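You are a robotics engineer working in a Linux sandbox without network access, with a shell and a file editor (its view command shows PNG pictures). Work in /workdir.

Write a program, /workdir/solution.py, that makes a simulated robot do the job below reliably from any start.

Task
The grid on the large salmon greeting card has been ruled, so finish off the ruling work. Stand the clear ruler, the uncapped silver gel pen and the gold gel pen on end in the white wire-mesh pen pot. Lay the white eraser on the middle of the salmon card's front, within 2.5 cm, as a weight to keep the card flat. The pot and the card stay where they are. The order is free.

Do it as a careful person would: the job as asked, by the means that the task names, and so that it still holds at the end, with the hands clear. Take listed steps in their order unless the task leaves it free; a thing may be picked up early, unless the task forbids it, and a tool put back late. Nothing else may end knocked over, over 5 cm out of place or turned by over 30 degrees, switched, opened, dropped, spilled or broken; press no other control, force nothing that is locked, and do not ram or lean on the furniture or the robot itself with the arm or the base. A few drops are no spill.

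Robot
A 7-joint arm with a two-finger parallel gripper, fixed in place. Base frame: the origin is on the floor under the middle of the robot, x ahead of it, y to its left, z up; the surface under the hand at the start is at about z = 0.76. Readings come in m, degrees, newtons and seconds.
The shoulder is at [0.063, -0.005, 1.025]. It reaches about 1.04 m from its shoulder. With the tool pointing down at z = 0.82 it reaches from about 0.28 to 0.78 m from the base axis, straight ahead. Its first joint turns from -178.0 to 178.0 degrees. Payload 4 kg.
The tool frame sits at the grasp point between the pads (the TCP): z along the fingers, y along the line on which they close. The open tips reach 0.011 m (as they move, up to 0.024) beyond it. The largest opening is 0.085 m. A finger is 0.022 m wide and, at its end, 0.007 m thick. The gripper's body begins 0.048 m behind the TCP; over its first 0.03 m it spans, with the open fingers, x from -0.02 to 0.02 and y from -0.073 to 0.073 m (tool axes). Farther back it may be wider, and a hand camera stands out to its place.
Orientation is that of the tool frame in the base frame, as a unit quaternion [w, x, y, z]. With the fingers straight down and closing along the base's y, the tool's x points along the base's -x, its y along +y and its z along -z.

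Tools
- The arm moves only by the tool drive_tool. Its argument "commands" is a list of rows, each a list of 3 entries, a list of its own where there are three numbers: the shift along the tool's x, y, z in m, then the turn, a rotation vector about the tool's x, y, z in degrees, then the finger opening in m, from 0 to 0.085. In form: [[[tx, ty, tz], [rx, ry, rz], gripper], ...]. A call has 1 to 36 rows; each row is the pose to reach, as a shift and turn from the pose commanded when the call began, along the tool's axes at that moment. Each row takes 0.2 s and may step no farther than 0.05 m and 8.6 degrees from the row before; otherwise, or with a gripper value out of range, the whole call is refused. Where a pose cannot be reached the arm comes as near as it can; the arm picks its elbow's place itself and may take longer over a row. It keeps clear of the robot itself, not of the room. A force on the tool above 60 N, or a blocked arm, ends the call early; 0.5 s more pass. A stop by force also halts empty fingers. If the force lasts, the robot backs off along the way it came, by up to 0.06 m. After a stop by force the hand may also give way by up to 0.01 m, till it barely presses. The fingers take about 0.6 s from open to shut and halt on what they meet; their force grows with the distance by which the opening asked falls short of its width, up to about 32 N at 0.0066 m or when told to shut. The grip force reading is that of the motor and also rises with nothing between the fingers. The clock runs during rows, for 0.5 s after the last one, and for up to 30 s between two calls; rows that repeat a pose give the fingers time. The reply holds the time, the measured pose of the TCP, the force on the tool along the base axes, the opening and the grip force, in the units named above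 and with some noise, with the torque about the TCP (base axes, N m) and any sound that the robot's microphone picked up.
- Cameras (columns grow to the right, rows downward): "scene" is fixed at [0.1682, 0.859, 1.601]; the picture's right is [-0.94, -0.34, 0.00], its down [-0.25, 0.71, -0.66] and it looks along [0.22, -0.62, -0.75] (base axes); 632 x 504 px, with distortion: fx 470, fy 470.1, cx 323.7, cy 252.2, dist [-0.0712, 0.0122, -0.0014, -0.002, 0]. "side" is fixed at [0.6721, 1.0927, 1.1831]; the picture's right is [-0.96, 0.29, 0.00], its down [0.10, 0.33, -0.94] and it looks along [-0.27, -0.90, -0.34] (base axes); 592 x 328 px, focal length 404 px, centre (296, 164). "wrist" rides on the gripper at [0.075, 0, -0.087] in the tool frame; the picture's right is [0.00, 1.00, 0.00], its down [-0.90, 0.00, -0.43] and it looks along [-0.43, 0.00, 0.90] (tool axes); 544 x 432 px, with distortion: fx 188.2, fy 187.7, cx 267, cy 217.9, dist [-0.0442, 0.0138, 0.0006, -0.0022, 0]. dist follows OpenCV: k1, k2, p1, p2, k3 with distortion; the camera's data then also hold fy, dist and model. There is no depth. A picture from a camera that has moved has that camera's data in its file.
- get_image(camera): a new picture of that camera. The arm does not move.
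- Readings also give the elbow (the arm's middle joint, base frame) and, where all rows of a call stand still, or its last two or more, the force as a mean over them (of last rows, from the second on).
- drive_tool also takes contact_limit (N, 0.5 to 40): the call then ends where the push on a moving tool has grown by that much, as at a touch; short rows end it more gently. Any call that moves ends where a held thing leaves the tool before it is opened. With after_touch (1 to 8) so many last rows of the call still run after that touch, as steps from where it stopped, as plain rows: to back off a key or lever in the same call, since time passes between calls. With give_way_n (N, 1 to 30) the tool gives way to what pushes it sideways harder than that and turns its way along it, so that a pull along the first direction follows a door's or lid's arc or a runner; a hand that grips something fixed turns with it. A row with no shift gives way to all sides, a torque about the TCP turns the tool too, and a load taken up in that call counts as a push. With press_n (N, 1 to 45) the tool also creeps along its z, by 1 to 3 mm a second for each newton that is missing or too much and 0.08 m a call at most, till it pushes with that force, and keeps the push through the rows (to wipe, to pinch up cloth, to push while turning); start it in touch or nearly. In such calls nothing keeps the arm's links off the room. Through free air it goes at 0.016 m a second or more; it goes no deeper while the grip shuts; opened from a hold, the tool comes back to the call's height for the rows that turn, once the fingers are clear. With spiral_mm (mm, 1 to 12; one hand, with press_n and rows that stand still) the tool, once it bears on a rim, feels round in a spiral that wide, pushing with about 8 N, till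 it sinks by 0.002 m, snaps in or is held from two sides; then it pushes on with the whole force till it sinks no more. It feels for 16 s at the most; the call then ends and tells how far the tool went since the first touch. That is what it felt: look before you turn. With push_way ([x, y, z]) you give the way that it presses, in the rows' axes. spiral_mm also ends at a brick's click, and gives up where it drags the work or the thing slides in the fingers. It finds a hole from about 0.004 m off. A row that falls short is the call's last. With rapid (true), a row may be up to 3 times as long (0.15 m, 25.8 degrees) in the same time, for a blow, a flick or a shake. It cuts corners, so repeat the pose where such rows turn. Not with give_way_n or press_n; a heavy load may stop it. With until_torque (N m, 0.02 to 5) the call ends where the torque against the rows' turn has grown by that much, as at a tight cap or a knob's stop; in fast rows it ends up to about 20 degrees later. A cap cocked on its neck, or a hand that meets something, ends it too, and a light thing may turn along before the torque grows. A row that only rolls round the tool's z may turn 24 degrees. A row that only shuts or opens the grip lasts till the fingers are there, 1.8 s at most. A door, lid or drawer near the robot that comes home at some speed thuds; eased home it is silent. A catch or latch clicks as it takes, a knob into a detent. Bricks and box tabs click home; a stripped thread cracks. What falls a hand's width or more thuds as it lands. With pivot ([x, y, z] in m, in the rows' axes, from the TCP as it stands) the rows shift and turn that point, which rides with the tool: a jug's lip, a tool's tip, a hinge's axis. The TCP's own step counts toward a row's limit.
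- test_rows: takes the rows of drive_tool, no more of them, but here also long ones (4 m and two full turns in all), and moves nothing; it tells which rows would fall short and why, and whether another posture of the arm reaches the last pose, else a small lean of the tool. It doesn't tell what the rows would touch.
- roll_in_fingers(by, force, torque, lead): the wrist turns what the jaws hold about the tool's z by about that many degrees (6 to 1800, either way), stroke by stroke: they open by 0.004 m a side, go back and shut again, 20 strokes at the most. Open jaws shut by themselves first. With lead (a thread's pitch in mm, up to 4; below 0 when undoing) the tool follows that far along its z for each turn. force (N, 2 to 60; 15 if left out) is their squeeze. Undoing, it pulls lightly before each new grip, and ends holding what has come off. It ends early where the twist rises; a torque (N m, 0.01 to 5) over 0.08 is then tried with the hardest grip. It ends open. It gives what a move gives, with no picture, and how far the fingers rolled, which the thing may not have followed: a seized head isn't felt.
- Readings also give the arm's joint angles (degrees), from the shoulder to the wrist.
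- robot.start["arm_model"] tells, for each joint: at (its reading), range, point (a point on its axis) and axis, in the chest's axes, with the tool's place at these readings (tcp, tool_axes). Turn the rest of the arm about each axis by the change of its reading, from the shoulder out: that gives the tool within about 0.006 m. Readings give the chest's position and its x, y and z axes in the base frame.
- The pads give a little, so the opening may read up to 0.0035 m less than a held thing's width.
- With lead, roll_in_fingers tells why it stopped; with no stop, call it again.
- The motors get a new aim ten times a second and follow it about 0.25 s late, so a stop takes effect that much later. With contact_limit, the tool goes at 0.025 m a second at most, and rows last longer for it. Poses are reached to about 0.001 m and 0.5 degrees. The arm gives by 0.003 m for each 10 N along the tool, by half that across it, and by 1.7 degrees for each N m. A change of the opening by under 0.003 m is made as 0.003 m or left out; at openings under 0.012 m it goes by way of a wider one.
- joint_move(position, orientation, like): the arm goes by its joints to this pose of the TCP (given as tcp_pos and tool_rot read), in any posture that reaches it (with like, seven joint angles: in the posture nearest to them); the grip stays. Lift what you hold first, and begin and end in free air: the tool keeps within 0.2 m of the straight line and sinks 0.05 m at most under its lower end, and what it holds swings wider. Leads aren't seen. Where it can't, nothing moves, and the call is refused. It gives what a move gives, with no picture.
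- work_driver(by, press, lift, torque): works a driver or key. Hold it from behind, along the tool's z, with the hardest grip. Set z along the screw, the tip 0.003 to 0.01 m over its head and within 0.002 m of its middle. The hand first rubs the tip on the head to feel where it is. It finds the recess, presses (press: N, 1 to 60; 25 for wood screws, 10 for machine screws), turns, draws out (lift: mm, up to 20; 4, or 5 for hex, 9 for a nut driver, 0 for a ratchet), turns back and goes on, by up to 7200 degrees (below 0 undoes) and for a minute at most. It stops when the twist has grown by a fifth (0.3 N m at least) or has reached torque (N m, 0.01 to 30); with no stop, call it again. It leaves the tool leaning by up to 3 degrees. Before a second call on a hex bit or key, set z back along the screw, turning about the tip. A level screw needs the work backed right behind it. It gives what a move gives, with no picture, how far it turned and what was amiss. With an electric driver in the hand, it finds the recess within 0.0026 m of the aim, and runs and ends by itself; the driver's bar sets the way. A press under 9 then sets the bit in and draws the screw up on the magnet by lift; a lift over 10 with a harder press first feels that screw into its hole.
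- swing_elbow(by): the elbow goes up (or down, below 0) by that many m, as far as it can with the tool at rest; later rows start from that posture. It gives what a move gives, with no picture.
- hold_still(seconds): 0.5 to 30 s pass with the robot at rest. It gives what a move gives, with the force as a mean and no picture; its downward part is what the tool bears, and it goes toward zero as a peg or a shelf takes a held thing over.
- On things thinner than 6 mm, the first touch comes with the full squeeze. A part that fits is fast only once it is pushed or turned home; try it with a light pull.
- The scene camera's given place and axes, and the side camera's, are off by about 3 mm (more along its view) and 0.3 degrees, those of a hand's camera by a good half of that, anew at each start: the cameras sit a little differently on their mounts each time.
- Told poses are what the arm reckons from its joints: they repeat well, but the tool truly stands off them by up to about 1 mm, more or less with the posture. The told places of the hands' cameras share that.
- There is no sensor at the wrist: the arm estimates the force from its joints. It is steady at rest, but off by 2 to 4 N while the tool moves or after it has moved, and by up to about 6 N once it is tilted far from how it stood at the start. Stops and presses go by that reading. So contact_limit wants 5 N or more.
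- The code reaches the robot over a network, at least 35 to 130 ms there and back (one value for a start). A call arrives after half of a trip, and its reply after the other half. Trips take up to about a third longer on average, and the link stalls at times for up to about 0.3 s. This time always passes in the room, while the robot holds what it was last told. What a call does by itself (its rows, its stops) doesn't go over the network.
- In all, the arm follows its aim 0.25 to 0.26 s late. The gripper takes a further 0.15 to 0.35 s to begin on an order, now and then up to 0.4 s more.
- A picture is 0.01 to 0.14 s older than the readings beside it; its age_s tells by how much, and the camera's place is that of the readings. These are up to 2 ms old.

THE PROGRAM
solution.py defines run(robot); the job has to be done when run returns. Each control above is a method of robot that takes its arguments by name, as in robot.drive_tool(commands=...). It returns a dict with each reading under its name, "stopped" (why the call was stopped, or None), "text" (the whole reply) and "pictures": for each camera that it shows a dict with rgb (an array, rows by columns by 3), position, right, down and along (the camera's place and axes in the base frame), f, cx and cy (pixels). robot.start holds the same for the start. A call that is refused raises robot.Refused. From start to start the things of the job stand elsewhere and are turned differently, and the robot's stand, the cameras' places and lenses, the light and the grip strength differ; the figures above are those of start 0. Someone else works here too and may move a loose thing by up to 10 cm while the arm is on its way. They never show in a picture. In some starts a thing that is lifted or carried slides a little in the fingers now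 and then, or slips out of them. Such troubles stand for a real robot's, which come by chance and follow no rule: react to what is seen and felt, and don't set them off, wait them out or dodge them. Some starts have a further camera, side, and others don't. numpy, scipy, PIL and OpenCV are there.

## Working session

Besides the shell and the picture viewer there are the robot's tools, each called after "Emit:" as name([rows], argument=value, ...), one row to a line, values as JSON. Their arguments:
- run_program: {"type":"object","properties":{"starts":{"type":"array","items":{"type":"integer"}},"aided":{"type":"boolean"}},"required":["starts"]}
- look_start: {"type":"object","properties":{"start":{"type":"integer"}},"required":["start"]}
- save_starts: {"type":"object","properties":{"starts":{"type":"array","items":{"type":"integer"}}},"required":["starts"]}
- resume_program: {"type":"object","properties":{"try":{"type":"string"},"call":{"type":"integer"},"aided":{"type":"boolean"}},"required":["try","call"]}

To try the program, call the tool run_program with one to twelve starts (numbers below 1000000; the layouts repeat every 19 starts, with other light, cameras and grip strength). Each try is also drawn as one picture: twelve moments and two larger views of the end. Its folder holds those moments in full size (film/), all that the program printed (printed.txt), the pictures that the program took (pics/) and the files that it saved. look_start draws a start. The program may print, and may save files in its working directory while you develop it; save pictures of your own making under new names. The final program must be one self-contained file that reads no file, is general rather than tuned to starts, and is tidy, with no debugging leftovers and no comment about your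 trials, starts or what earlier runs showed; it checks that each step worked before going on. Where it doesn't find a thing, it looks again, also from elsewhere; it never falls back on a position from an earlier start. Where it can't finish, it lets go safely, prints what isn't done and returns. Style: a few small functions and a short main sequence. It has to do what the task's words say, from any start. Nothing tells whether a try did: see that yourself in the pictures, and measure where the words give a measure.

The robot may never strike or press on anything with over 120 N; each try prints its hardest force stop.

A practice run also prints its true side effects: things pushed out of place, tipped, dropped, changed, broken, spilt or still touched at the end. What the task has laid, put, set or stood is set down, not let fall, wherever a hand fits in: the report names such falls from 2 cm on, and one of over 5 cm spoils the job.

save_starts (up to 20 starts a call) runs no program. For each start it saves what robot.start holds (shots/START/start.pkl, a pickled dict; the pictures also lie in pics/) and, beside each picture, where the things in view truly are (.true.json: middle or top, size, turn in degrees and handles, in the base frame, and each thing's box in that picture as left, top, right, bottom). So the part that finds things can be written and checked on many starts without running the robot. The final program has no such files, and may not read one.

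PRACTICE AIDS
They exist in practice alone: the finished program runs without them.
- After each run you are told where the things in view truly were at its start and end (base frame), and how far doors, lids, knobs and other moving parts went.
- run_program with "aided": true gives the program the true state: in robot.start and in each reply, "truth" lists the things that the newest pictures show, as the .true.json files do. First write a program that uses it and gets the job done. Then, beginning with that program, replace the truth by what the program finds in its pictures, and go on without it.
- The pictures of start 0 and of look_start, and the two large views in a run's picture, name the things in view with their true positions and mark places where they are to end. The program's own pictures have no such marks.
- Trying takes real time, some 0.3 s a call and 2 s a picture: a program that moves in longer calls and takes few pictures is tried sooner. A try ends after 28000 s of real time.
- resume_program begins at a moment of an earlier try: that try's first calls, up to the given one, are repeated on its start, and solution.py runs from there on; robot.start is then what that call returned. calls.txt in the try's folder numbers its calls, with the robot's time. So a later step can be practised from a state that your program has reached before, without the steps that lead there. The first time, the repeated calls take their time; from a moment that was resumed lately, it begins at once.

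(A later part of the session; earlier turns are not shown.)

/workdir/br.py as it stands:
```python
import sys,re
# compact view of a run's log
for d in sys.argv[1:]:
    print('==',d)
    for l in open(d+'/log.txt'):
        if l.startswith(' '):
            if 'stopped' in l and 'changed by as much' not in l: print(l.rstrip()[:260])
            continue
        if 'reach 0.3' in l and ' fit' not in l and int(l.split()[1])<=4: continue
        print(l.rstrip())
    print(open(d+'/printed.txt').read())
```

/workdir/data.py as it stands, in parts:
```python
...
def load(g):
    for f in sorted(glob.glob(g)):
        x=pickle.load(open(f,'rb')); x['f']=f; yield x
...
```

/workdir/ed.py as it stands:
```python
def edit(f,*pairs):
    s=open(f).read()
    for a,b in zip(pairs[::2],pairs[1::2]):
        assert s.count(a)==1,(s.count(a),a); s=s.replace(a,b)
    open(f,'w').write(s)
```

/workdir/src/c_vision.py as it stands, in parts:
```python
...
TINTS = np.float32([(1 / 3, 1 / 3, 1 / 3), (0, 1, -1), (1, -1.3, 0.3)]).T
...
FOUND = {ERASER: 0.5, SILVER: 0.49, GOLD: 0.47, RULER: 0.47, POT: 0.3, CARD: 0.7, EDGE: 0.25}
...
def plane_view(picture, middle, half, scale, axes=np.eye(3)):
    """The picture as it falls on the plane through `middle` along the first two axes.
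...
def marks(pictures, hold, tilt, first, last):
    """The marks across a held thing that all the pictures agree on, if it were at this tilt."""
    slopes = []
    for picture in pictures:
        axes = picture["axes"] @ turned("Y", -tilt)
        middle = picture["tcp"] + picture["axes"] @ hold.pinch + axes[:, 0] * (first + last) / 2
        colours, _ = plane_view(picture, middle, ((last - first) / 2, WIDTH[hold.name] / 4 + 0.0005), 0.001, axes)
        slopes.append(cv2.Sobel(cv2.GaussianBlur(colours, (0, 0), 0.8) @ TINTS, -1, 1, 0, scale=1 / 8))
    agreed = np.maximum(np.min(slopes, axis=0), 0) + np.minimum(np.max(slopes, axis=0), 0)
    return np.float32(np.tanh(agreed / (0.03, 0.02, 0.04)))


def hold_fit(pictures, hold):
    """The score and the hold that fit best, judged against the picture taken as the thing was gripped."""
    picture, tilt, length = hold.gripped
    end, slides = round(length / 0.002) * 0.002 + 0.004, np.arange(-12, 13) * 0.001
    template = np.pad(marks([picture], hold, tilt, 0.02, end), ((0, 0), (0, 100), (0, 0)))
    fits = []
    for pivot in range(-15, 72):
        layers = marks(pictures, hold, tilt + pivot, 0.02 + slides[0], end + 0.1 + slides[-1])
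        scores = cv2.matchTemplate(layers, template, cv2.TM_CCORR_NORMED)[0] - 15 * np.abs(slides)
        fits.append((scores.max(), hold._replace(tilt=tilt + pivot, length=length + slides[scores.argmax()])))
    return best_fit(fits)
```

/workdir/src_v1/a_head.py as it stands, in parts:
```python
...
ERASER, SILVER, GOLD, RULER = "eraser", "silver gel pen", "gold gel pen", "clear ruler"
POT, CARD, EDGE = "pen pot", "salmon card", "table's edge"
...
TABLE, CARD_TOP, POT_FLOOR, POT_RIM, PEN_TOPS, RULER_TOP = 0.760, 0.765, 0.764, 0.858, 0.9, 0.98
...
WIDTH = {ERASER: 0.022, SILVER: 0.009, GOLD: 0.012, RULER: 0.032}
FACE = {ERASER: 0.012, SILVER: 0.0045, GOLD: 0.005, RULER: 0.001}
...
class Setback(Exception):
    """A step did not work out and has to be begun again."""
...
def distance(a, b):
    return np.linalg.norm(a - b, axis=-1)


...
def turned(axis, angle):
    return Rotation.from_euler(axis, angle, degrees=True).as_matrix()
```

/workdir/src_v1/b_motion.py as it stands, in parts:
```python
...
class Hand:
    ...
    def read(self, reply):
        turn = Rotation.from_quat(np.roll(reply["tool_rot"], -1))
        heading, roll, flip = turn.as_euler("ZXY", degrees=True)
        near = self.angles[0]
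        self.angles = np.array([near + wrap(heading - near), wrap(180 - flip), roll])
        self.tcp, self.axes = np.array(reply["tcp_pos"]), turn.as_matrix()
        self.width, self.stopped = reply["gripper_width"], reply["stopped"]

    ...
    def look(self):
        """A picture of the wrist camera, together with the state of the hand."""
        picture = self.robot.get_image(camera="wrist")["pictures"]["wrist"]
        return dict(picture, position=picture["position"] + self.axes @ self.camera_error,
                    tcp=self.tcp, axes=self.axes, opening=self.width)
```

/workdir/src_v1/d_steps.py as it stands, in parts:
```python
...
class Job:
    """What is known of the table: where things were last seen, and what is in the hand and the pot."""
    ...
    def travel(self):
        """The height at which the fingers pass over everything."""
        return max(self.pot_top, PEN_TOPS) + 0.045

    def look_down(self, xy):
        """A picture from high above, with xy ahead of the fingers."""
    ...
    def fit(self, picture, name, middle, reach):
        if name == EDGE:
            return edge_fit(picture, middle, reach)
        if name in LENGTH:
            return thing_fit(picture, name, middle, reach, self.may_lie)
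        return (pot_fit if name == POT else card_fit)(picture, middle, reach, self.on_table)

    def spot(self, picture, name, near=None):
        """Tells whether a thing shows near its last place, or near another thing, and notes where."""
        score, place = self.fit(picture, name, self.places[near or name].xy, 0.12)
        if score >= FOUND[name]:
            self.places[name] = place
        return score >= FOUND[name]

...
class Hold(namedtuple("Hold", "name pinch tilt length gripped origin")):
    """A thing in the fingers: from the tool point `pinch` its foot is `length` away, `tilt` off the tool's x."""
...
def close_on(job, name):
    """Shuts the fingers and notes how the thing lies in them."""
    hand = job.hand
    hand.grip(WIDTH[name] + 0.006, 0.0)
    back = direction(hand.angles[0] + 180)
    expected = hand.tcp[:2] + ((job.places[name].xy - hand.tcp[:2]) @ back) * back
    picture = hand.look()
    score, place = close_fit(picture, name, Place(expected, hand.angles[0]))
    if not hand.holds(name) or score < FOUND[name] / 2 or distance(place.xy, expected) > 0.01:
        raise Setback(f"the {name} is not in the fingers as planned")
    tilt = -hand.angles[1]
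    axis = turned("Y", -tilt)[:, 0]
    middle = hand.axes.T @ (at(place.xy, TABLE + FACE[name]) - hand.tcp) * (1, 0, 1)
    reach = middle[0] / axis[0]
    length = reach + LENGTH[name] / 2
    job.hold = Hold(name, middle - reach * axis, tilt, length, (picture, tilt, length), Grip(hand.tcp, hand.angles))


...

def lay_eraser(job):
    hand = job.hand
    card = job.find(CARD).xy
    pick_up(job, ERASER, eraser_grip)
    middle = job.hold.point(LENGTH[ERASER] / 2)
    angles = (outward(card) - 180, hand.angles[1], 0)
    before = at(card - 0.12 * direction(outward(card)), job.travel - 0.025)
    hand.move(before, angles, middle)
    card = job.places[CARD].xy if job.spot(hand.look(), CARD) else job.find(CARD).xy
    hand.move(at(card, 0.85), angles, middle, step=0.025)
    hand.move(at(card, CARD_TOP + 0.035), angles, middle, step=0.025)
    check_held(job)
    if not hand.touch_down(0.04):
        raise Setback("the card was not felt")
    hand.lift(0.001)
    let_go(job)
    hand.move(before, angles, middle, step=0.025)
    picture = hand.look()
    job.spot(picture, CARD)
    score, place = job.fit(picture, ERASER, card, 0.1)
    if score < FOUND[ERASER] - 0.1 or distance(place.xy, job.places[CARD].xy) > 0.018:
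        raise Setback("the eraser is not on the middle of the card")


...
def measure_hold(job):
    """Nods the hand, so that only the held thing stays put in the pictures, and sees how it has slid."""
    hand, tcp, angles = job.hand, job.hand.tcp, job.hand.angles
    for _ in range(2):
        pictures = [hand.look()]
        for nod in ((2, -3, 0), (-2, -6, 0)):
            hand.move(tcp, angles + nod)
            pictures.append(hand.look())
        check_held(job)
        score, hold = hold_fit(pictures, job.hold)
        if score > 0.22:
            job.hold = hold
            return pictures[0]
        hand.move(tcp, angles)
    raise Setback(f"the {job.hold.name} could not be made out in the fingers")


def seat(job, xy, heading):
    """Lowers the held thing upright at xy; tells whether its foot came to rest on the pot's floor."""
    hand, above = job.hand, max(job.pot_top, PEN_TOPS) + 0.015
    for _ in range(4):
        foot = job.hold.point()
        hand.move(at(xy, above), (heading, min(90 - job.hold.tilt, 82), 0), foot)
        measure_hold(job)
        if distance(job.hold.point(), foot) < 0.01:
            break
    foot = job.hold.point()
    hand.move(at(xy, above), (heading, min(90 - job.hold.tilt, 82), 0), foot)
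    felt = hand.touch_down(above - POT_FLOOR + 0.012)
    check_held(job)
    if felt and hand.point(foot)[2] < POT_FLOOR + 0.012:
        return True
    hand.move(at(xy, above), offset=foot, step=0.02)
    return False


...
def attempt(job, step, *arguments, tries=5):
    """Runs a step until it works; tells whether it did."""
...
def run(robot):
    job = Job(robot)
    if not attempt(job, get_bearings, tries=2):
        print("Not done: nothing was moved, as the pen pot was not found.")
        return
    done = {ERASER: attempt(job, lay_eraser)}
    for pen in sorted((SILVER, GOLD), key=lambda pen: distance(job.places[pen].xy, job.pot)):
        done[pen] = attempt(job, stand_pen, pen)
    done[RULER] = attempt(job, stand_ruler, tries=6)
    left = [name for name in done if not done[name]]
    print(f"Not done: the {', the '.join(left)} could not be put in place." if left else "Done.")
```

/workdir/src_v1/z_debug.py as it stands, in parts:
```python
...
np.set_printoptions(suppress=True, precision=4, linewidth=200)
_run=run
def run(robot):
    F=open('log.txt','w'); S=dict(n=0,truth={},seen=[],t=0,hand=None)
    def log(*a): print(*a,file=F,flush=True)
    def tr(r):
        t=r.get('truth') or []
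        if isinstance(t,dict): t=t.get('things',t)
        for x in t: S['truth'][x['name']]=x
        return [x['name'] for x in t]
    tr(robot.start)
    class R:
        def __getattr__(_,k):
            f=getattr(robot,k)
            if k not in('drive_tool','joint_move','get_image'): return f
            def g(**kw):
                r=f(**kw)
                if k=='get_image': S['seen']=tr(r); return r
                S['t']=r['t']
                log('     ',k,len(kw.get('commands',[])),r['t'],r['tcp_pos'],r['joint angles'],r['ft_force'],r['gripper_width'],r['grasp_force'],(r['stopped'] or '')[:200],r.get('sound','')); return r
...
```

View /workdir/v/a.png

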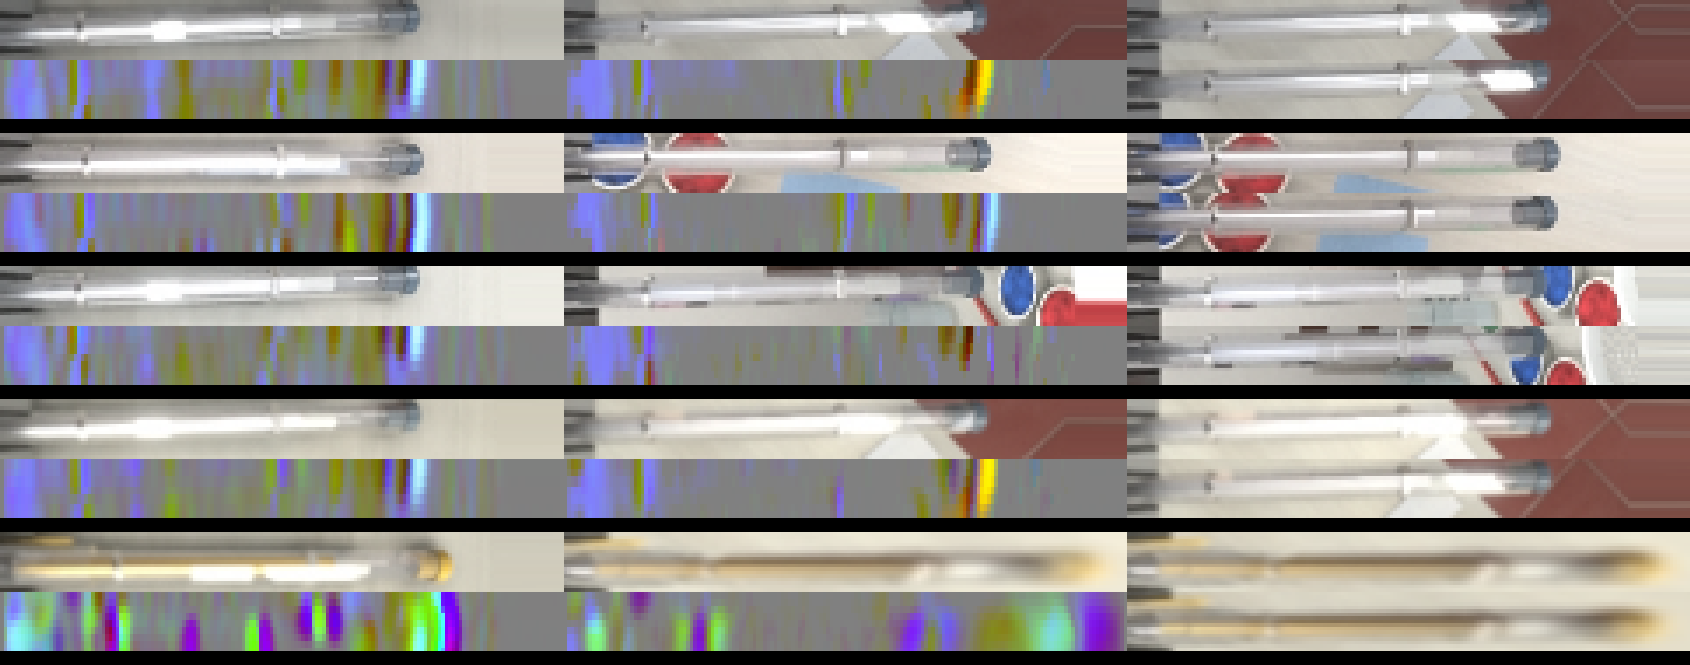

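```bash
cd /workdir && cat > t18.py <<'E'
import sys,pickle,warnings
exec(open('src/a_head.py').read()+open('src/b_motion.py').read()+open('src/c_vision.py').read()+open('src/d_steps.py').read())
from multiprocessing import Pool
cv2.setNumThreads(1)
D=[(f,Hold(**h),ps,dt,ds) for f,h,ps,dt,ds in pickle.load(open('holds.pkl','rb'))]
PIV=np.arange(-15,72)
def agreed(pictures, hold, tilt, first, last, up):
    slopes = []
    for picture in pictures:
        axes = picture["axes"] @ turned("Y", -tilt)
        middle = picture["tcp"] + picture["axes"] @ hold.pinch + axes @ ((first + last) / 2, 0, -up*FACE[hold.name])
        colours, _ = plane_view(picture, middle, ((last - first) / 2, WIDTH[hold.name] / 4 + 0.0005), 0.001, axes)
        slopes.append(cv2.Sobel(cv2.GaussianBlur(colours, (0, 0), 0.8) @ TINTS, -1, 1, 0, scale=1 / 8))
    return np.float32(np.maximum(np.min(slopes, axis=0), 0) + np.minimum(np.max(slopes, axis=0), 0))
def prep(a):
    i,up=a; f,h,ps,dt,ds=D[i]; picture,tilt,length=h.gripped; end=round(length/0.002)*0.002+0.004
    return agreed([picture],h,tilt,0.02,end,up),[agreed(ps,h,tilt+p,0.008,end+0.112,up) for p in PIV]
if __name__=='__main__':
    for up in(0,1):
        with Pool(2) as P: pickle.dump(P.map(prep,[(i,up) for i in range(len(D))]),open(f'/tmp/prep{up}.pkl','wb'))
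E
cat > t19.py <<'E'
from t18 import *
def ev(up,k,pen=15,prior=0,th=(0.03,0.02,0.04),sub=0,label=''):
    P=PP[up]; R={}
    def lay(a):
        t=np.tanh(a/np.float32(th)); m=np.tanh(np.linalg.norm(a/np.float32(th),axis=2)/1.5)**2
        if sub: m=m-cv2.blur(m,(sub,1))
        return np.float32(np.dstack([t,k*m]))
    for (f,h,ps,dt,ds),(t,ls) in zip(D,P):
        t=np.pad(lay(t),((0,0),(0,100),(0,0)))
        s=np.array([cv2.matchTemplate(lay(l),t,cv2.TM_CCORR_NORMED)[0] for l in ls])-pen*np.abs(np.arange(-12,13))*0.001-prior*np.abs(PIV)[:,None]
        near=np.abs(PIV-dt)<=5; i,j=np.unravel_index(s.argmax(),s.shape)
        R.setdefault(h.name,[]).append((round(float(s[near].max()-s[np.abs(PIV-dt)>8].max()),2),f[4:],round(float(s.max()),2),round(float(PIV[i]-dt)),round(j-12-ds*1000),round(dt)))
    print('up',up,'k',k,'pen',pen,'sub',sub,th)
    for n,r in R.items(): print('  ',n[:6],len(r),sorted(r)[:3],'min score',min(x[2] for x in r),'10%% margin %.2f'%np.percentile([x[0] for x in r],10),'piv err',max(abs(x[3]) for x in r if x[0]>0))
PP=[pickle.load(open(f'/tmp/prep{u}.pkl','rb')) for u in(0,1)]
for a in sys.argv[1:]: eval('ev(%s)'%a)
E
python t18.py && python t19.py 0,0 1,0 1,1.5 1,1.5,sub=21 1,3,sub=21
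```

```text
up 0 k 0 pen 15 sub 0 (0.03, 0.02, 0.04)
   silver 48 [(-0.05, 'start221/h019', 0.28, -14, 2, 0), (-0.04, 'start107/h015', 0.33, 39, 1, 0), (0.05, 'start19/h018', 0.38, -1, 0, 1)] min score 0.28 10% margin 0.10 piv err 3
   gold g 44 [(0.24, 'start209/h025', 0.55, -4, 0, 50), (0.25, 'start107/h028', 0.51, 1, 0, -1), (0.25, 'start209/h028', 0.52, -4, -2, 49)] min score 0.44 10% margin 0.29 piv err 4
   clear  43 [(0.19, 'start112/h084', 0.5, -2, -1, 1), (0.19, 'start200/h053', 0.49, -1, 0, 10), (0.19, 'start221/h063', 0.43, 1, -1, 0)] min score 0.43 10% margin 0.21 piv err 4
up 1 k 0 pen 15 sub 0 (0.03, 0.02, 0.04)
   silver 48 [(-0.04, 'start221/h019', 0.28, -13, 3, 0), (-0.03, 'start107/h015', 0.32, 39, -2, 0), (0.03, 'start19/h018', 0.38, -1, 0, 1)] min score 0.28 10% margin 0.07 piv err 3
   gold g 44 [(0.24, 'start107/h028', 0.51, 1, 0, -1), (0.25, 'start103/h025', 0.49, 0, 1, 0), (0.27, 'start221/h050', 0.57, 0, 0, 3)] min score 0.48 10% margin 0.29 piv err 4
   clear  43 [(0.18, 'start221/h063', 0.43, 1, -1, 0), (0.19, 'start112/h084', 0.5, -1, 0, 1), (0.19, 'start200/h053', 0.48, -1, 0, 10)] min score 0.43 10% margin 0.21 piv err 4
up 1 k 1.5 pen 15 sub 0 (0.03, 0.02, 0.04)
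   silver 48 [(0.02, 'start107/h015', 0.42, -1, 0, 0), (0.02, 'start19/h018', 0.43, -1, 1, 1), (0.05, 'start105/h015', 0.47, -1, 0, 0)] min score 0.39 10% margin 0.08 piv err 3
   gold g 44 [(0.29, 'start209/h025', 0.69, -4, -4, 50), (0.29, 'start221/h050', 0.7, 0, 0, 3), (0.3, 'start103/h025', 0.61, 0, 1, 0)] min score 0.53 10% margin 0.32 piv err 4
   clear  43 [(0.15, 'start112/h084', 0.51, -1, 0, 1), (0.15, 'start221/h063', 0.42, 1, -1, 0), (0.16, 'start200/h053', 0.48, -1, 0, 10)] min score 0.42 10% margin 0.18 piv err 4
up 1 k 1.5 pen 15 sub 21 (0.03, 0.02, 0.04)
   silver 48 [(-0.02, 'start19/h018', 0.35, 39, -1, 1), (-0.01, 'start107/h015', 0.34, 39, -2, 0), (0.04, 'start221/h019', 0.33, -1, 0, 0)] min score 0.31 10% margin 0.06 piv err 3
   gold g 44 [(0.23, 'start221/h038', 0.42, -3, -5, 60), (0.23, 'start221/h041', 0.43, -3, -7, 60), (0.27, 'start103/h025', 0.5, 0, 1, 0)] min score 0.42 10% margin 0.32 piv err 4
   clear  43 [(0.18, 'start112/h084', 0.48, -1, 0, 1), (0.18, 'start221/h063', 0.41, 1, -1, 0), (0.19, 'start200/h053', 0.48, -1, 0, 10)] min score 0.41 10% margin 0.22 piv err 4
up 1 k 3 pen 15 sub 21 (0.03, 0.02, 0.04)
   silver 48 [(-0.06, 'start19/h018', 0.35, 39, -1, 1), (-0.03, 'start110/h021', 0.25, 36, 1, 0), (0.03, 'start16/h015', 0.45, -1, 0, 2)] min score 0.25 10% margin 0.10 piv err 3
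   gold g 44 [(0.13, 'start221/h041', 0.35, -3, -7, 60), (0.14, 'start221/h038', 0.37, -3, -5, 60), (0.22, 'start209/h028', 0.47, -4, -6, 49)] min score 0.35 10% margin 0.25 piv err 5
   clear  43 [(0.18, 'start112/h084', 0.47, -2, -1, 1), (0.18, 'start200/h053', 0.47, -1, 0, 10), (0.19, 'start221/h063', 0.4, 1, -1, 0)] min score 0.4 10% margin 0.22 piv err 4
```

```bash
cd /workdir && python t19.py 0,1.5 0,1.5,prior=0.001 0,2,prior=0.001,th='(0.04,0.03,0.05)' 0,1.5,prior=0.001,th='(0.02,0.02,0.04)'
```

```text
up 0 k 1.5 pen 15 sub 0 (0.03, 0.02, 0.04)
   silver 48 [(0.02, 'start107/h015', 0.43, -1, 0, 0), (0.05, 'start221/h019', 0.39, -1, 0, 0), (0.06, 'start19/h018', 0.42, -2, 0, 1)] min score 0.38 10% margin 0.07 piv err 3
   gold g 44 [(0.15, 'start209/h025', 0.62, -5, -2, 50), (0.23, 'start209/h028', 0.58, -4, -2, 49), (0.25, 'start221/h038', 0.48, -3, 0, 60)] min score 0.48 10% margin 0.32 piv err 5
   clear  43 [(0.15, 'start112/h084', 0.51, -2, -1, 1), (0.17, 'start200/h053', 0.48, -1, 0, 10), (0.17, 'start221/h063', 0.42, 1, -1, 0)] min score 0.42 10% margin 0.19 piv err 4
up 0 k 1.5 pen 15 sub 0 (0.03, 0.02, 0.04)
   silver 48 [(0.06, 'start107/h015', 0.43, -1, 0, 0), (0.07, 'start221/h019', 0.39, -1, 0, 0), (0.08, 'start112/h029', 0.48, 3, 3, 0)] min score 0.38 10% margin 0.10 piv err 3
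   gold g 44 [(0.14, 'start209/h025', 0.57, -5, -2, 50), (0.22, 'start209/h028', 0.54, -4, -2, 49), (0.24, 'start221/h038', 0.43, -3, 0, 60)] min score 0.43 10% margin 0.31 piv err 5
   clear  43 [(0.16, 'start112/h084', 0.51, -2, -1, 1), (0.17, 'start200/h053', 0.48, -1, 0, 10), (0.18, 'start108/h037', 0.61, -1, -1, 0)] min score 0.42 10% margin 0.20 piv err 4
up 0 k 2 pen 15 sub 0 (0.04, 0.03, 0.05)
   silver 48 [(0.04, 'start107/h015', 0.45, -1, 0, 0), (0.04, 'start112/h029', 0.45, 0, 0, 0), (0.05, 'start110/h021', 0.33, -1, 0, 0)] min score 0.33 10% margin 0.09 piv err 2
   gold g 44 [(0.11, 'start209/h025', 0.58, -5, -2, 50), (0.21, 'start209/h028', 0.54, -4, -2, 49), (0.22, 'start221/h038', 0.43, -4, -3, 60)] min score 0.43 10% margin 0.31 piv err 5
   clear  43 [(0.14, 'start112/h084', 0.48, -2, -1, 1), (0.15, 'start200/h053', 0.42, -1, 0, 10), (0.16, 'start108/h037', 0.59, -1, -1, 0)] min score 0.37 10% margin 0.17 piv err 4
up 0 k 1.5 pen 15 sub 0 (0.02, 0.02, 0.04)
   silver 48 [(0.05, 'start221/h019', 0.4, -1, 0, 0), (0.06, 'start108/h018', 0.45, -1, 0, 0), (0.08, 'start107/h015', 0.44, -1, 0, 0)] min score 0.4 10% margin 0.12 piv err 3
   gold g 44 [(0.13, 'start209/h025', 0.56, -5, -2, 50), (0.22, 'start209/h028', 0.53, -4, -2, 49), (0.24, 'start221/h038', 0.42, -3, 0, 60)] min score 0.42 10% margin 0.29 piv err 5
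   clear  43 [(0.15, 'start112/h084', 0.51, -2, -1, 1), (0.17, 'start200/h053', 0.5, -1, 0, 10), (0.18, 'start108/h037', 0.63, -1, -1, 0)] min score 0.44 10% margin 0.20 piv err 4
```

```bash
cd /workdir && cat > /tmp/e.py <<'E'
from ed import edit
edit('src/c_vision.py',
'''    """The marks across a held thing that all the pictures agree on, if it were at this tilt."""''',
'''    """The marks across a held thing that all the pictures agree on, if it were at this tilt:
    their steps in the three tints, and their strength whichever way they go."""''',
'''    agreed = np.maximum(np.min(slopes, axis=0), 0) + np.minimum(np.max(slopes, axis=0), 0)
    return np.float32(np.tanh(agreed / (0.03, 0.02, 0.04)))
''','''    agreed = (np.maximum(np.min(slopes, axis=0), 0) + np.minimum(np.max(slopes, axis=0), 0)) / (0.02, 0.02, 0.04)
    strength = 1.5 * np.tanh(np.linalg.norm(agreed, axis=2) / 1.5) ** 2
    return np.float32(np.dstack([np.tanh(agreed), strength]))
''',
'''        scores = cv2.matchTemplate(layers, template, cv2.TM_CCORR_NORMED)[0] - 15 * np.abs(slides)
''','''        scores = cv2.matchTemplate(layers, template, cv2.TM_CCORR_NORMED)[0] - 15 * np.abs(slides) - abs(pivot) / 1000
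''')
edit('src/d_steps.py',
'''        """The height at which the fingers pass over everything."""
        return max(self.pot_top, PEN_TOPS) + 0.045
''','''        """The height at which the fingers, and what may sag in them, pass over everything."""
        return max(self.pot_top, PEN_TOPS) + 0.045 + (self.hold.length / 3 if self.hold else 0)
''',
'if score > 0.22:','if score > 0.28:',
'above - POT_FLOOR + 0.012)','above - POT_FLOOR + 0.02)',
'''def lay_eraser(job):''','''def eraser_is_laid(job, picture):
    job.spot(picture, CARD)
    card = job.places[CARD].xy
    score, place = job.fit(picture, ERASER, card, 0.1)
    if score < FOUND[ERASER] - 0.1:
        return False
    job.places[ERASER] = place
    return distance(place.xy, card) < 0.018


def lay_eraser(job):''',
'''    picture = hand.look()
    job.spot(picture, CARD)
    score, place = job.fit(picture, ERASER, card, 0.1)
    if score < FOUND[ERASER] - 0.1 or distance(place.xy, job.places[CARD].xy) > 0.018:
        raise Setback("the eraser is not on the middle of the card")
''','''    if not eraser_is_laid(job, hand.look()):
        raise Setback("the eraser is not on the middle of the card")


def check_eraser(job):
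    """Lays the eraser anew unless it is still seen on the middle of the card."""
    card = job.places[CARD].xy
    if not any(eraser_is_laid(job, job.look_down(card + (0, aside))) for aside in (0, -0.08)):
        lay_eraser(job)
''',
'''    done = {ERASER: attempt(job, lay_eraser)}
''','''    attempt(job, lay_eraser)
    done = {}
''',
'''    left = [name''','''    done[ERASER] = attempt(job, check_eraser, tries=3)
    left = [name''')
edit('src/z_debug.py',
'''                r=f(**kw)
''','''                J=S.get('job'); cmds=kw.get('commands',[])
                if DROPS and k=='drive_tool' and J and J.hold and J.hand.opening==0 and len(cmds)>4 and 'contact_limit' not in kw and S['drops'].get(J.hold.name,0)<DROPS[J.hold.name] and RNG.random()<0.35:
                    i=int(RNG.integers(2,len(cmds))); S['drops'][J.hold.name]=S['drops'].get(J.hold.name,0)+1
                    r=f(commands=[[c[0],c[1],(WIDTH[J.hold.name]+0.008)*(n>=i-2)] for n,c in enumerate(cmds[:i+3])])
                    log('DROP',J.hold.name,[q.name for q in traceback.extract_stack()][-4:-1],r['tcp_pos'])
                    r=f(commands=[[[0,0,0],[0,0,0],0]]*4); return dict(r,stopped='test drop')
                r=f(**kw)
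''',
'''    tr(robot.start)
''','''    tr(robot.start); S['drops']={}; RNG=np.random.default_rng(int(robot.start['pictures']['wrist']['rgb'].sum()))
    init=Job.__init__
    def init2(j,r): init(j,r); S['job']=j
    Job.__init__=init2
''',
'_run=run\n','_run=run\nDROPS=None\n')
E
PYTHONPATH=. python /tmp/e.py && cat > mk.sh <<'E'
#!/bin/bash
cd /workdir
if [ "$1" = final ]; then cat src/a_head.py src/b_motion.py src/c_vision.py src/d_steps.py > solution.py
else cat src/a_head.py src/b_motion.py src/c_vision.py src/d_steps.py src/z_debug.py > solution.py; fi
if [ "$1" = drop ]; then echo "DROPS={ERASER:3,SILVER:1,GOLD:1,RULER:1}" >> solution.py; fi
python -m py_compile solution.py
E
./mk.sh drop
```

```text
(no output)
```

Emit:
run_program(starts=[112,114,115,116,117], aided=true)

```text
start 112: the program ran to its end; ended at 1356 s after 570 calls; force stops 0; side effects: eraser was dropped, not set down; eraser was let fall 10 cm into its place; picture: runs/021_start112/film.png
truly, at the start (base frame, m): clear ruler middle [0.279, 0.378, 0.761], turned -96.0 degrees; pen pot middle [0.467, 0.264, 0.809], turned -173.0 degrees; silver gel pen middle [0.43, 0.18, 0.764], turned -90.0 degrees; gold gel pen middle [0.43, 0.35, 0.765], turned -90.0 degrees; eraser middle [0.496, 0.478, 0.766], turned -90.0 degrees; card front top [0.771, 0.25, 0.767], turned -90.0 degrees; glue stick cap middle [0.695, -0.075, 0.835], turned -90.0 degrees; red paint pan middle [0.54, -0.15, 0.766], turned -90.0 degrees; blue note card middle [0.572, -0.055, 0.76], turned -85.0 degrees; blue paint pan middle [0.548, -0.203, 0.766], turned -90.0 degrees; glue stick middle [0.695, -0.075, 0.801], turned -90.0 degrees; art brush middle [0.6, -0.21, 0.765], turned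 86.0 degrees; green note card middle [0.58, 0.055, 0.76], turned -107.0 degrees; green paint pan middle [0.537, -0.275, 0.766], turned -90.0 degrees
truly, at the end (base frame, m): clear ruler middle [0.602, 0.205, 0.761], turned -46.0 degrees; pen pot middle [0.467, 0.264, 0.809], turned -173.0 degrees; silver gel pen middle [0.454, 0.262, 0.823], turned 88.0 degrees; gold gel pen middle [0.461, 0.25, 0.831], turned 87.0 degrees; eraser middle [0.751, 0.24, 0.767], turned -159.0 degrees; card front top [0.772, 0.25, 0.762], turned -90.0 degrees; card cover middle [0.771, 0.25, 0.761], turned to 0.6 degrees (shut 0.0, open 178.0); salmon greeting card middle [0.77, 0.25, 0.76], turned -90.0 degrees; white card offcut middle [0.745, 0.085, 0.76], turned -15.0 degrees; green card offcut middle [0.775, 0.41, 0.76], turned -65.0 degrees; grey pen cap middle [0.721, 0.066, 0.765], turned 60.0 degrees; rubber stamp middle [0.685, 0.44, 0.793], turned -66.0 degrees; white pen cap middle [0.849, 0.059, 0.766], turned 93.0 degrees; pink pen cap middle [0.827, 0.031, 0.766], turned 84.0 degrees; embossing press lever middle [0.85, 0.545, 0.936], turned to -0.0 degrees (shut 0.0, open 50.0); white gel pen middle [0.902, 0.061, 0.765], turned 93.0 degrees
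truly, parts that move: heat tool switch slides from 0 (shut) to 13 (open) mm: 0 at the start, 0 to 0 on the way, 0 at the end; card cover turns from 0 (shut) to 178 (open) degrees: 4.9 at the start, 0.6 to 6.1 on the way, 0.6 at the end; embossing press lever turns from 0 (shut) to 50 (open) degrees: -0 at the start, -0 to -0 on the way, -0 at the end; embossing press ram slides from 0 (shut) to 18 (open) mm: -0 at the start, -0 to -0 on the way, -0 at the end
Setback: the move was test drop.
Setback: the move was test drop.
Setback: the arm fell short of a pose.
Setback: the arm fell short of a pose.
Setback: the arm fell short of a pose.
Setback: the silver gel pen is lying on the table.
Setback: the silver gel pen could not be fixed in the picture.
Setback: the silver gel pen could not be fixed in the picture.
Setback: the silver gel pen could not be fixed in the picture.
Setback: the silver gel pen was not found.
Setback: the move was test drop.
Setback: there is no room to slide the ruler.
Setback: there is no room to slide the ruler.
Setback: there is no room to slide the ruler.
Setback: there is no room to slide the ruler.
Setback: there is no room to slide the ruler.
Setback: the move was test drop.
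Setback: the arm fell short of a pose.
Setback: the arm fell short of a pose.
Not done: the silver gel pen, the clear ruler, the eraser could not be put in place.
t 1356.0 pictures 169

start 114: the program ran to its end; ended at 566 s after 255 calls; force stops 0; side effects: ruler was dropped, not set down; eraser was dropped, not set down; picture: runs/021_start114/film.png
truly, at the start (base frame, m): clear ruler middle [0.223, 0.459, 0.761], turned -91.0 degrees; pen pot middle [0.374, 0.073, 0.809], turned 32.0 degrees; silver gel pen middle [0.38, 0.28, 0.764], turned -90.0 degrees; gold gel pen middle [0.38, 0.45, 0.765], turned -90.0 degrees; eraser middle [0.438, 0.584, 0.766], turned -90.0 degrees; card front top [0.721, 0.35, 0.767], turned -90.0 degrees
truly, at the end (base frame, m): clear ruler middle [0.389, 0.045, 0.857], turned -58.0 degrees; pen pot middle [0.374, 0.073, 0.809], turned 32.0 degrees; silver gel pen middle [0.364, 0.07, 0.825], turned -167.0 degrees; gold gel pen middle [0.38, 0.09, 0.827], turned -142.0 degrees; eraser middle [0.725, 0.347, 0.767], turned -153.0 degrees; card front top [0.722, 0.35, 0.761], turned -90.0 degrees; glue stick cap middle [0.645, 0.025, 0.835], turned -90.0 degrees; gold pen cap middle [0.405, 0.091, 0.871], turned -147.0 degrees; glue stick middle [0.645, 0.025, 0.801], turned -90.0 degrees; green finished card cover middle [0.862, -0.015, 1.13], turned to 55.0 degrees (shut 1.0, open 178.0); green note card middle [0.53, 0.155, 0.76], turned -107.0 degrees; grey pen cap middle [0.671, 0.166, 0.765], turned 60.0 degrees; blue note card middle [0.522, 0.045, 0.76], turned -85.0 degrees; white card offcut middle [0.695, 0.185, 0.76], turned -15.0 degrees; green pen cap middle [0.752, 0.083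, 0.766], turned 89.0 degrees; blue stick-on gem middle [0.726, 0.029, 0.763], turned -90.0 degrees
truly, parts that move: heat tool switch slides from 0 (shut) to 13 (open) mm: 0 at the start, 0 to 0 on the way, 0 at the end; card cover turns from 0 (shut) to 178 (open) degrees: 4.9 at the start, -0 to 4.9 on the way, 0.3 at the end; embossing press lever turns from 0 (shut) to 50 (open) degrees: -0 at the start, -0 to -0 on the way, -0 at the end; green finished card cover turns from 1 (shut) to 178 (open) degrees: 55 at the start, 55 to 55 on the way, 55 at the end
Setback: the move was test drop.
Setback: the fingers missed the ruler's holes.
Setback: the move was test drop.
Done.
t 566.1 pictures 66

start 115: the program ran to its end; ended at 809 s after 400 calls; force stops 0; side effects: pen gold was dropped, not set down; picture: runs/021_start115/film.png
truly, at the start (base frame, m): clear ruler middle [0.256, 0.353, 0.761], turned -99.0 degrees; pen pot middle [0.402, 0.03, 0.809], turned 172.0 degrees; silver gel pen middle [0.38, 0.28, 0.764], turned -90.0 degrees; gold gel pen middle [0.38, 0.45, 0.765], turned -90.0 degrees; eraser middle [0.444, 0.583, 0.766], turned -90.0 degrees; card front top [0.721, 0.35, 0.767], turned -90.0 degrees; green note card middle [0.53, 0.155, 0.76], turned -107.0 degrees; gold pen cap middle [0.433, 0.449, 0.766], turned -90.0 degrees
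truly, at the end (base frame, m): clear ruler middle [0.41, 0.002, 0.855], turned -64.0 degrees; pen pot middle [0.402, 0.03, 0.809], turned 172.0 degrees; silver gel pen middle [0.388, 0.035, 0.826], turned 157.0 degrees; gold gel pen middle [0.488, -0.005, 0.773], turned -170.0 degrees; eraser middle [0.724, 0.35, 0.767], turned -152.0 degrees; card front top [0.722, 0.35, 0.761], turned -90.0 degrees; glue stick cap middle [0.645, 0.025, 0.835], turned -90.0 degrees; glue stick middle [0.645, 0.025, 0.801], turned -90.0 degrees; green finished card cover middle [0.862, -0.015, 1.13], turned to 55.0 degrees (shut 1.0, open 178.0); green note card middle [0.53, 0.155, 0.76], turned -107.0 degrees; grey pen cap middle [0.671, 0.166, 0.765], turned 60.0 degrees; blue note card middle [0.522, 0.045, 0.76], turned -85.0 degrees; white card offcut middle [0.695, 0.185, 0.76], turned -15.0 degrees; gold pen cap middle [0.511, -0.052, 0.78], turned -170.0 degrees; green pen cap middle [0.752, 0.083, 0.766], turned 89.0 degrees; blue stick-on gem middle [0.726, 0.029, 0.763], turned -90.0 degrees
truly, parts that move: heat tool switch slides from 0 (shut) to 13 (open) mm: 0 at the start, 0 to 0 on the way, 0 at the end; card cover turns from 0 (shut) to 178 (open) degrees: 4.9 at the start, -0 to 4.9 on the way, 0.4 at the end; embossing press lever turns from 0 (shut) to 50 (open) degrees: -0 at the start, -0 to -0 on the way, -0 at the end; green finished card cover turns from 1 (shut) to 178 (open) degrees: 55 at the start, 55 to 55 on the way, 55 at the end
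Setback: the move was test drop.
Setback: the gold gel pen could not be fixed in the picture.
Setback: the gold gel pen could not be fixed in the picture.
Setback: the gold gel pen could not be fixed in the picture.
Setback: the gold gel pen could not be fixed in the picture.
Not done: the gold gel pen could not be put in place.
t 809.1 pictures 100

start 116: the program ran to its end; ended at 980 s after 469 calls; force stops 0; side effects: none; picture: runs/021_start116/film.png
truly, at the start (base frame, m): clear ruler middle [0.43, 0.326, 0.761], turned -6.0 degrees; pen pot middle [0.397, 0.044, 0.809], turned -50.0 degrees; silver gel pen middle [0.38, 0.23, 0.764], turned -90.0 degrees; gold gel pen middle [0.38, 0.4, 0.765], turned -90.0 degrees; eraser middle [0.376, 0.539, 0.766], turned -90.0 degrees; card front top [0.721, 0.301, 0.767], turned -90.0 degrees; gold pen cap middle [0.433, 0.399, 0.766], turned -90.0 degrees; white note card middle [0.525, 0.5, 0.76], turned -76.0 degrees
truly, at the end (base frame, m): clear ruler middle [0.411, 0.015, 0.868], turned 116.0 degrees; pen pot middle [0.397, 0.044, 0.809], turned -50.0 degrees; silver gel pen middle [0.383, 0.033, 0.829], turned -173.0 degrees; gold gel pen middle [0.388, 0.068, 0.833], turned -157.0 degrees; eraser middle [0.724, 0.302, 0.767], turned -157.0 degrees; card front top [0.723, 0.304, 0.761], turned -88.0 degrees; card cover middle [0.722, 0.304, 0.761], turned to 0.4 degrees (shut 0.0, open 178.0); grey pen cap middle [0.671, 0.116, 0.765], turned 60.0 degrees; salmon greeting card middle [0.721, 0.304, 0.76], turned -88.0 degrees; gold pen cap middle [0.393, 0.08, 0.882], turned -161.0 degrees; white card offcut middle [0.695, 0.135, 0.76], turned -15.0 degrees; green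 note card middle [0.53, 0.105, 0.76], turned -107.0 degrees; glue stick cap middle [0.645, -0.025, 0.835], turned -90.0 degrees; rubber stamp middle [0.635, 0.49, 0.793], turned -66.0 degrees; white pen cap middle [0.799, 0.109, 0.766], turned 93.0 degrees; pink pen cap middle [0.777, 0.081, 0.766], turned 84.0 degrees
truly, parts that move: heat tool switch slides from 0 (shut) to 13 (open) mm: 0 at the start, 0 to 0 on the way, 0 at the end; card cover turns from 0 (shut) to 178 (open) degrees: 4.9 at the start, -0 to 4.9 on the way, 0.4 at the end; embossing press lever turns from 0 (shut) to 50 (open) degrees: -0 at the start, -0 to -0 on the way, -0 at the end; green finished card cover turns from 1 (shut) to 178 (open) degrees: 55 at the start, 55 to 55 on the way, 55 at the end
Setback: the move was test drop.
Setback: the move was test drop.
Setback: the move was test drop.
Setback: the eraser could not be fixed in the picture.
Setback: the eraser could not be fixed in the picture.
Setback: the move was test drop.
Setback: the eraser could not be fixed in the picture.
Done.
t 980.1 pictures 117

start 117: the program ran to its end; ended at 566 s after 237 calls; force stops 0; side effects: ruler was dropped, not set down; picture: runs/021_start117/film.png
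truly, at the start (base frame, m): clear ruler middle [0.244, 0.449, 0.761], turned 108.0 degrees; pen pot middle [0.362, 0.039, 0.809], turned -110.0 degrees; silver gel pen middle [0.38, 0.18, 0.764], turned -90.0 degrees; gold gel pen middle [0.38, 0.35, 0.765], turned -90.0 degrees; eraser middle [0.422, 0.46, 0.766], turned -90.0 degrees; card front top [0.721, 0.25, 0.767], turned -90.0 degrees; green note card middle [0.53, 0.055, 0.76], turned -107.0 degrees; glue stick cap middle [0.645, -0.075, 0.835], turned -90.0 degrees; blue note card middle [0.522, -0.055, 0.76], turned -85.0 degrees; glue stick middle [0.645, -0.075, 0.801], turned -90.0 degrees; grey pen cap middle [0.671, 0.066, 0.765], turned 60.0 degrees; gold pen cap middle [0.433, 0.349, 0.766], turned -90.0 degrees; red paint pan middle [0.49, -0.15, 0.766], turned -90.0 degrees; white card offcut middle [0.695, 0.085, 0.76], turned -15.0 degrees
truly, at the end (base frame, m): clear ruler middle [0.425, 0.087, 0.761], turned 116.0 degrees; pen pot middle [0.362, 0.039, 0.809], turned -110.0 degrees; silver gel pen middle [0.355, 0.031, 0.825], turned -142.0 degrees; gold gel pen middle [0.369, 0.033, 0.826], turned -130.0 degrees; eraser middle [0.726, 0.248, 0.767], turned -159.0 degrees; card front top [0.722, 0.25, 0.761], turned -90.0 degrees; glue stick cap middle [0.645, -0.075, 0.835], turned -90.0 degrees; glue stick middle [0.645, -0.075, 0.801], turned -90.0 degrees; grey pen cap middle [0.671, 0.066, 0.765], turned 60.0 degrees; green note card middle [0.53, 0.055, 0.76], turned -107.0 degrees; gold pen cap middle [0.374, 0.003, 0.87], turned -130.0 degrees; white card offcut middle [0.695, 0.085, 0.76], turned -15.0 degrees; blue note card middle [0.522, -0.055, 0.76], turned -85.0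 degrees; green pen cap middle [0.752, -0.017, 0.766], turned 89.0 degrees; pink pen cap middle [0.777, 0.031, 0.766], turned 84.0 degrees; blue stick-on gem middle [0.726, -0.071, 0.763], turned -90.0 degrees
truly, parts that move: heat tool switch slides from 0 (shut) to 13 (open) mm: 0 at the start, 0 to 0 on the way, 0 at the end; card cover turns from 0 (shut) to 178 (open) degrees: 4.9 at the start, -0 to 4.9 on the way, 0.3 at the end; embossing press lever turns from 0 (shut) to 50 (open) degrees: -0 at the start, -0 to -0 on the way, -0 at the end
Setback: the move was test drop.
Setback: the gold gel pen was not found.
Setback: the gold gel pen was not found.
Setback: the gold gel pen was not found.
Setback: the gold gel pen was not found.
Setback: the move was test drop.
Setback: there is no room to slide the ruler.
Setback: there is no room to slide the ruler.
Setback: there is no room to slide the ruler.
Setback: there is no room to slide the ruler.
Setback: there is no room to slide the ruler.
Not done: the gold gel pen, the clear ruler could not be put in place.
t 565.9 pictures 75
```

```bash
cd /workdir && f(){ python br.py runs/021_start$1 | cut -c1-130 | awk -v a=$2 -v b=$3 '{n=$2+0; if(n>0) cur=n; if(cur>=a&&cur<=b) print}'; }; grep -H DROP runs/021_*/log.txt | cut -c10-150; echo; grep -n "silver gel pen reach 0.3" runs/021_start112/log.txt | head -3;  f 116 8 62 | grep -v "salmon\|touch\|reach 0.3" | head -70
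```

```text
start112/log.txt:DROP eraser ['lay_eraser', 'pick_up', 'move'] [0.4944, 0.47, 0.9547]
start112/log.txt:DROP eraser ['attempt', 'lay_eraser', 'move'] [0.6485, 0.2062, 0.9444]
start112/log.txt:DROP clear ruler ['stand_in_pot', 'seat', 'move'] [0.4969, 0.2601, 1.1057]
start112/log.txt:DROP eraser ['check_eraser', 'lay_eraser', 'move'] [0.7662, 0.2463, 0.864]
start114/log.txt:DROP eraser ['attempt', 'lay_eraser', 'move'] [0.6111, 0.2906, 0.9441]
start114/log.txt:DROP clear ruler ['stand_ruler', 'stand_in_pot', 'move'] [0.4695, 0.079, 1.0015]
start115/log.txt:DROP gold gel pen ['stand_in_pot', 'seat', 'move'] [0.4188, 0.0317, 1.0604]
start116/log.txt:DROP eraser ['lay_eraser', 'pick_up', 'move'] [0.3756, 0.5314, 0.9542]
start116/log.txt:DROP eraser ['lay_eraser', 'pick_up', 'move'] [0.3803, 0.5364, 0.9303]
start116/log.txt:DROP eraser ['attempt', 'lay_eraser', 'move'] [0.6999, 0.2877, 0.8779]
start116/log.txt:DROP gold gel pen ['stand_pen', 'pick_up', 'move'] [0.4429, 0.3981, 0.8986]
start117/log.txt:DROP gold gel pen ['stand_in_pot', 'seat', 'move'] [0.3331, 0.0625, 1.0562]
start117/log.txt:DROP clear ruler ['stand_in_pot', 'seat', 'move'] [0.4459, -0.0049, 1.068]

21:fit 1 silver gel pen reach 0.3 0.52 [0.427 0.181] 1 err [-3.  1.]
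22:fit 2 silver gel pen reach 0.3 0.65 [0.427 0.179] 0 err [-3. -1.]
23:fit 3 silver gel pen reach 0.3 0.54 [0.308 0.332] 270 err [-122.  152.]
find_close 8 eraser 0.65 [0.376 0.54 ] 90 moved [1. 1.] err [0. 1.]
close_on 9 eraser 0.40 [0.3747 0.54  ] -92 moved [-1.  0.] err [-1.  1.]
DROP eraser ['lay_eraser', 'pick_up', 'move'] [0.3756, 0.5314, 0.9542]
SETBACK
fit 11 eraser reach 0.12 0.65 [0.383 0.528] 126 err [-1.  0.]
find_close 12 eraser 0.58 [0.385 0.529] 125 moved [2. 1.] err [1. 1.]
close_on 13 eraser 0.28 [0.386 0.531] -235 moved [1. 2.] err [0. 2.]
DROP eraser ['lay_eraser', 'pick_up', 'move'] [0.3803, 0.5364, 0.9303]
SETBACK
fit 15 eraser reach 0.12 0.67 [0.402 0.537] 123 err [-1.  0.]
find_close 16 eraser 0.59 [0.403 0.537] 121 moved [1. 0.] err [0. 0.]
find_close 17 eraser 0.67 [0.402 0.537] 121 moved [-1.  0.] err [-1.  0.]
close_on 18 eraser 0.35 [0.4008 0.5355] -63 moved [-2. -2.] err [-2. -2.]
DROP eraser ['attempt', 'lay_eraser', 'move'] [0.6999, 0.2877, 0.8779]
SETBACK
fit 21 eraser reach 0.12 0.37 [0.498 0.515] 14 err [-152.  252.]
fit 26 eraser reach 0.12 0.61 [0.65  0.265] 27 err [0. 2.]
find_close 27 eraser 0.49 [0.65  0.265] 27 moved [0. 0.] err [0. 2.]
fit 27 eraser reach 0.12 0.49 [0.65  0.265] 27 err [0. 2.]
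fit 28 eraser reach 0.12 0.61 [0.65  0.265] 27 err [0. 2.]
find_close 29 eraser 0.48 [0.65  0.265] 27 moved [0. 0.] err [0. 2.]
fit 29 eraser reach 0.12 0.48 [0.65  0.265] 27 err [0. 2.]
fit 30 eraser reach 0.12 0.59 [0.65  0.265] 27 err [0. 2.]
find_close 31 eraser 0.48 [0.651 0.265] 27 moved [1. 0.] err [1. 2.]
fit 31 eraser reach 0.12 0.48 [0.651 0.265] 27 err [1. 2.]
fit 32 eraser reach 0.12 0.61 [0.65  0.265] 27 err [0. 2.]
find_close 33 eraser 0.49 [0.65  0.264] 27 moved [ 0. -1.] err [0. 1.]
fit 33 eraser reach 0.12 0.49 [0.65  0.264] 27 err [0. 1.]
fit 34 eraser reach 0.12 0.61 [0.65  0.264] 27 err [0. 1.]
find_close 35 eraser 0.49 [0.65  0.264] 28 moved [0. 0.] err [0. 1.]
fit 35 eraser reach 0.12 0.49 [0.65  0.264] 28 err [0. 1.]
fit 36 eraser reach 0.12 0.60 [0.65  0.265] 27 err [0. 2.]
find_close 37 eraser 0.49 [0.65  0.264] 27 moved [ 0. -1.] err [0. 1.]
fit 37 eraser reach 0.12 0.49 [0.65  0.264] 27 err [0. 1.]
fit 38 eraser reach 0.12 0.58 [0.65  0.265] 27 err [0. 2.]
SETBACK
fit 40 eraser reach 0.12 0.61 [0.65  0.265] 27 err [0. 2.]
find_close 41 eraser 0.49 [0.65  0.264] 27 moved [ 0. -1.] err [0. 1.]
fit 41 eraser reach 0.12 0.49 [0.65  0.264] 27 err [0. 1.]
fit 42 eraser reach 0.12 0.59 [0.65  0.265] 27 err [0. 2.]
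find_close 43 eraser 0.49 [0.65  0.264] 27 moved [ 0. -1.] err [0. 1.]
fit 43 eraser reach 0.12 0.49 [0.65  0.264] 27 err [0. 1.]
fit 44 eraser reach 0.12 0.60 [0.65  0.265] 27 err [0. 2.]
find_close 45 eraser 0.49 [0.65  0.264] 27 moved [ 0. -1.] err [0. 1.]
fit 45 eraser reach 0.12 0.49 [0.65  0.264] 27 err [0. 1.]
fit 46 eraser reach 0.12 0.61 [0.65  0.265] 27 err [0. 2.]
find_close 47 eraser 0.49 [0.65  0.264] 27 moved [ 0. -1.] err [0. 1.]
fit 47 eraser reach 0.12 0.49 [0.65  0.264] 27 err [0. 1.]
fit 48 eraser reach 0.12 0.60 [0.65  0.265] 27 err [0. 2.]
find_close 49 eraser 0.49 [0.65  0.264] 27 moved [ 0. -1.] err [0. 1.]
fit 49 eraser reach 0.12 0.49 [0.65  0.264] 27 err [0. 1.]
fit 50 eraser reach 0.12 0.58 [0.65  0.265] 27 err [0. 2.]
find_close 51 eraser 0.49 [0.65  0.265] 27 moved [0. 0.] err [0. 2.]
fit 51 eraser reach 0.12 0.49 [0.65  0.265] 27 err [0. 2.]
fit 52 eraser reach 0.12 0.61 [0.65  0.265] 27 err [0. 2.]
SETBACK
fit 53 silver gel pen reach 0.12 0.66 [0.379 0.231] 0 err [-1.  1.]
find_close 54 silver gel pen 0.63 [0.379 0.23 ] 0 moved [ 0. -1.] err [-1.  0.]
close_on 55 silver gel pen 0.58 [0.378  0.2316] -2 moved [-1.  2.] err [-1.  1.]
hold 56 silver gel pen 0.56 pivot 0 slide 0 err [ 2. -2.  0.]
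fit 56 pen pot reach 0.12 0.68 [0.396 0.044] 0 err [-1.  0.]
hold 59 silver gel pen 0.43 pivot 1 slide 1 err [ 2. -2.  1.]
fit 62 pen pot reach 0.12 0.66 [0.396 0.046] 0 err [-1.  2.]
```

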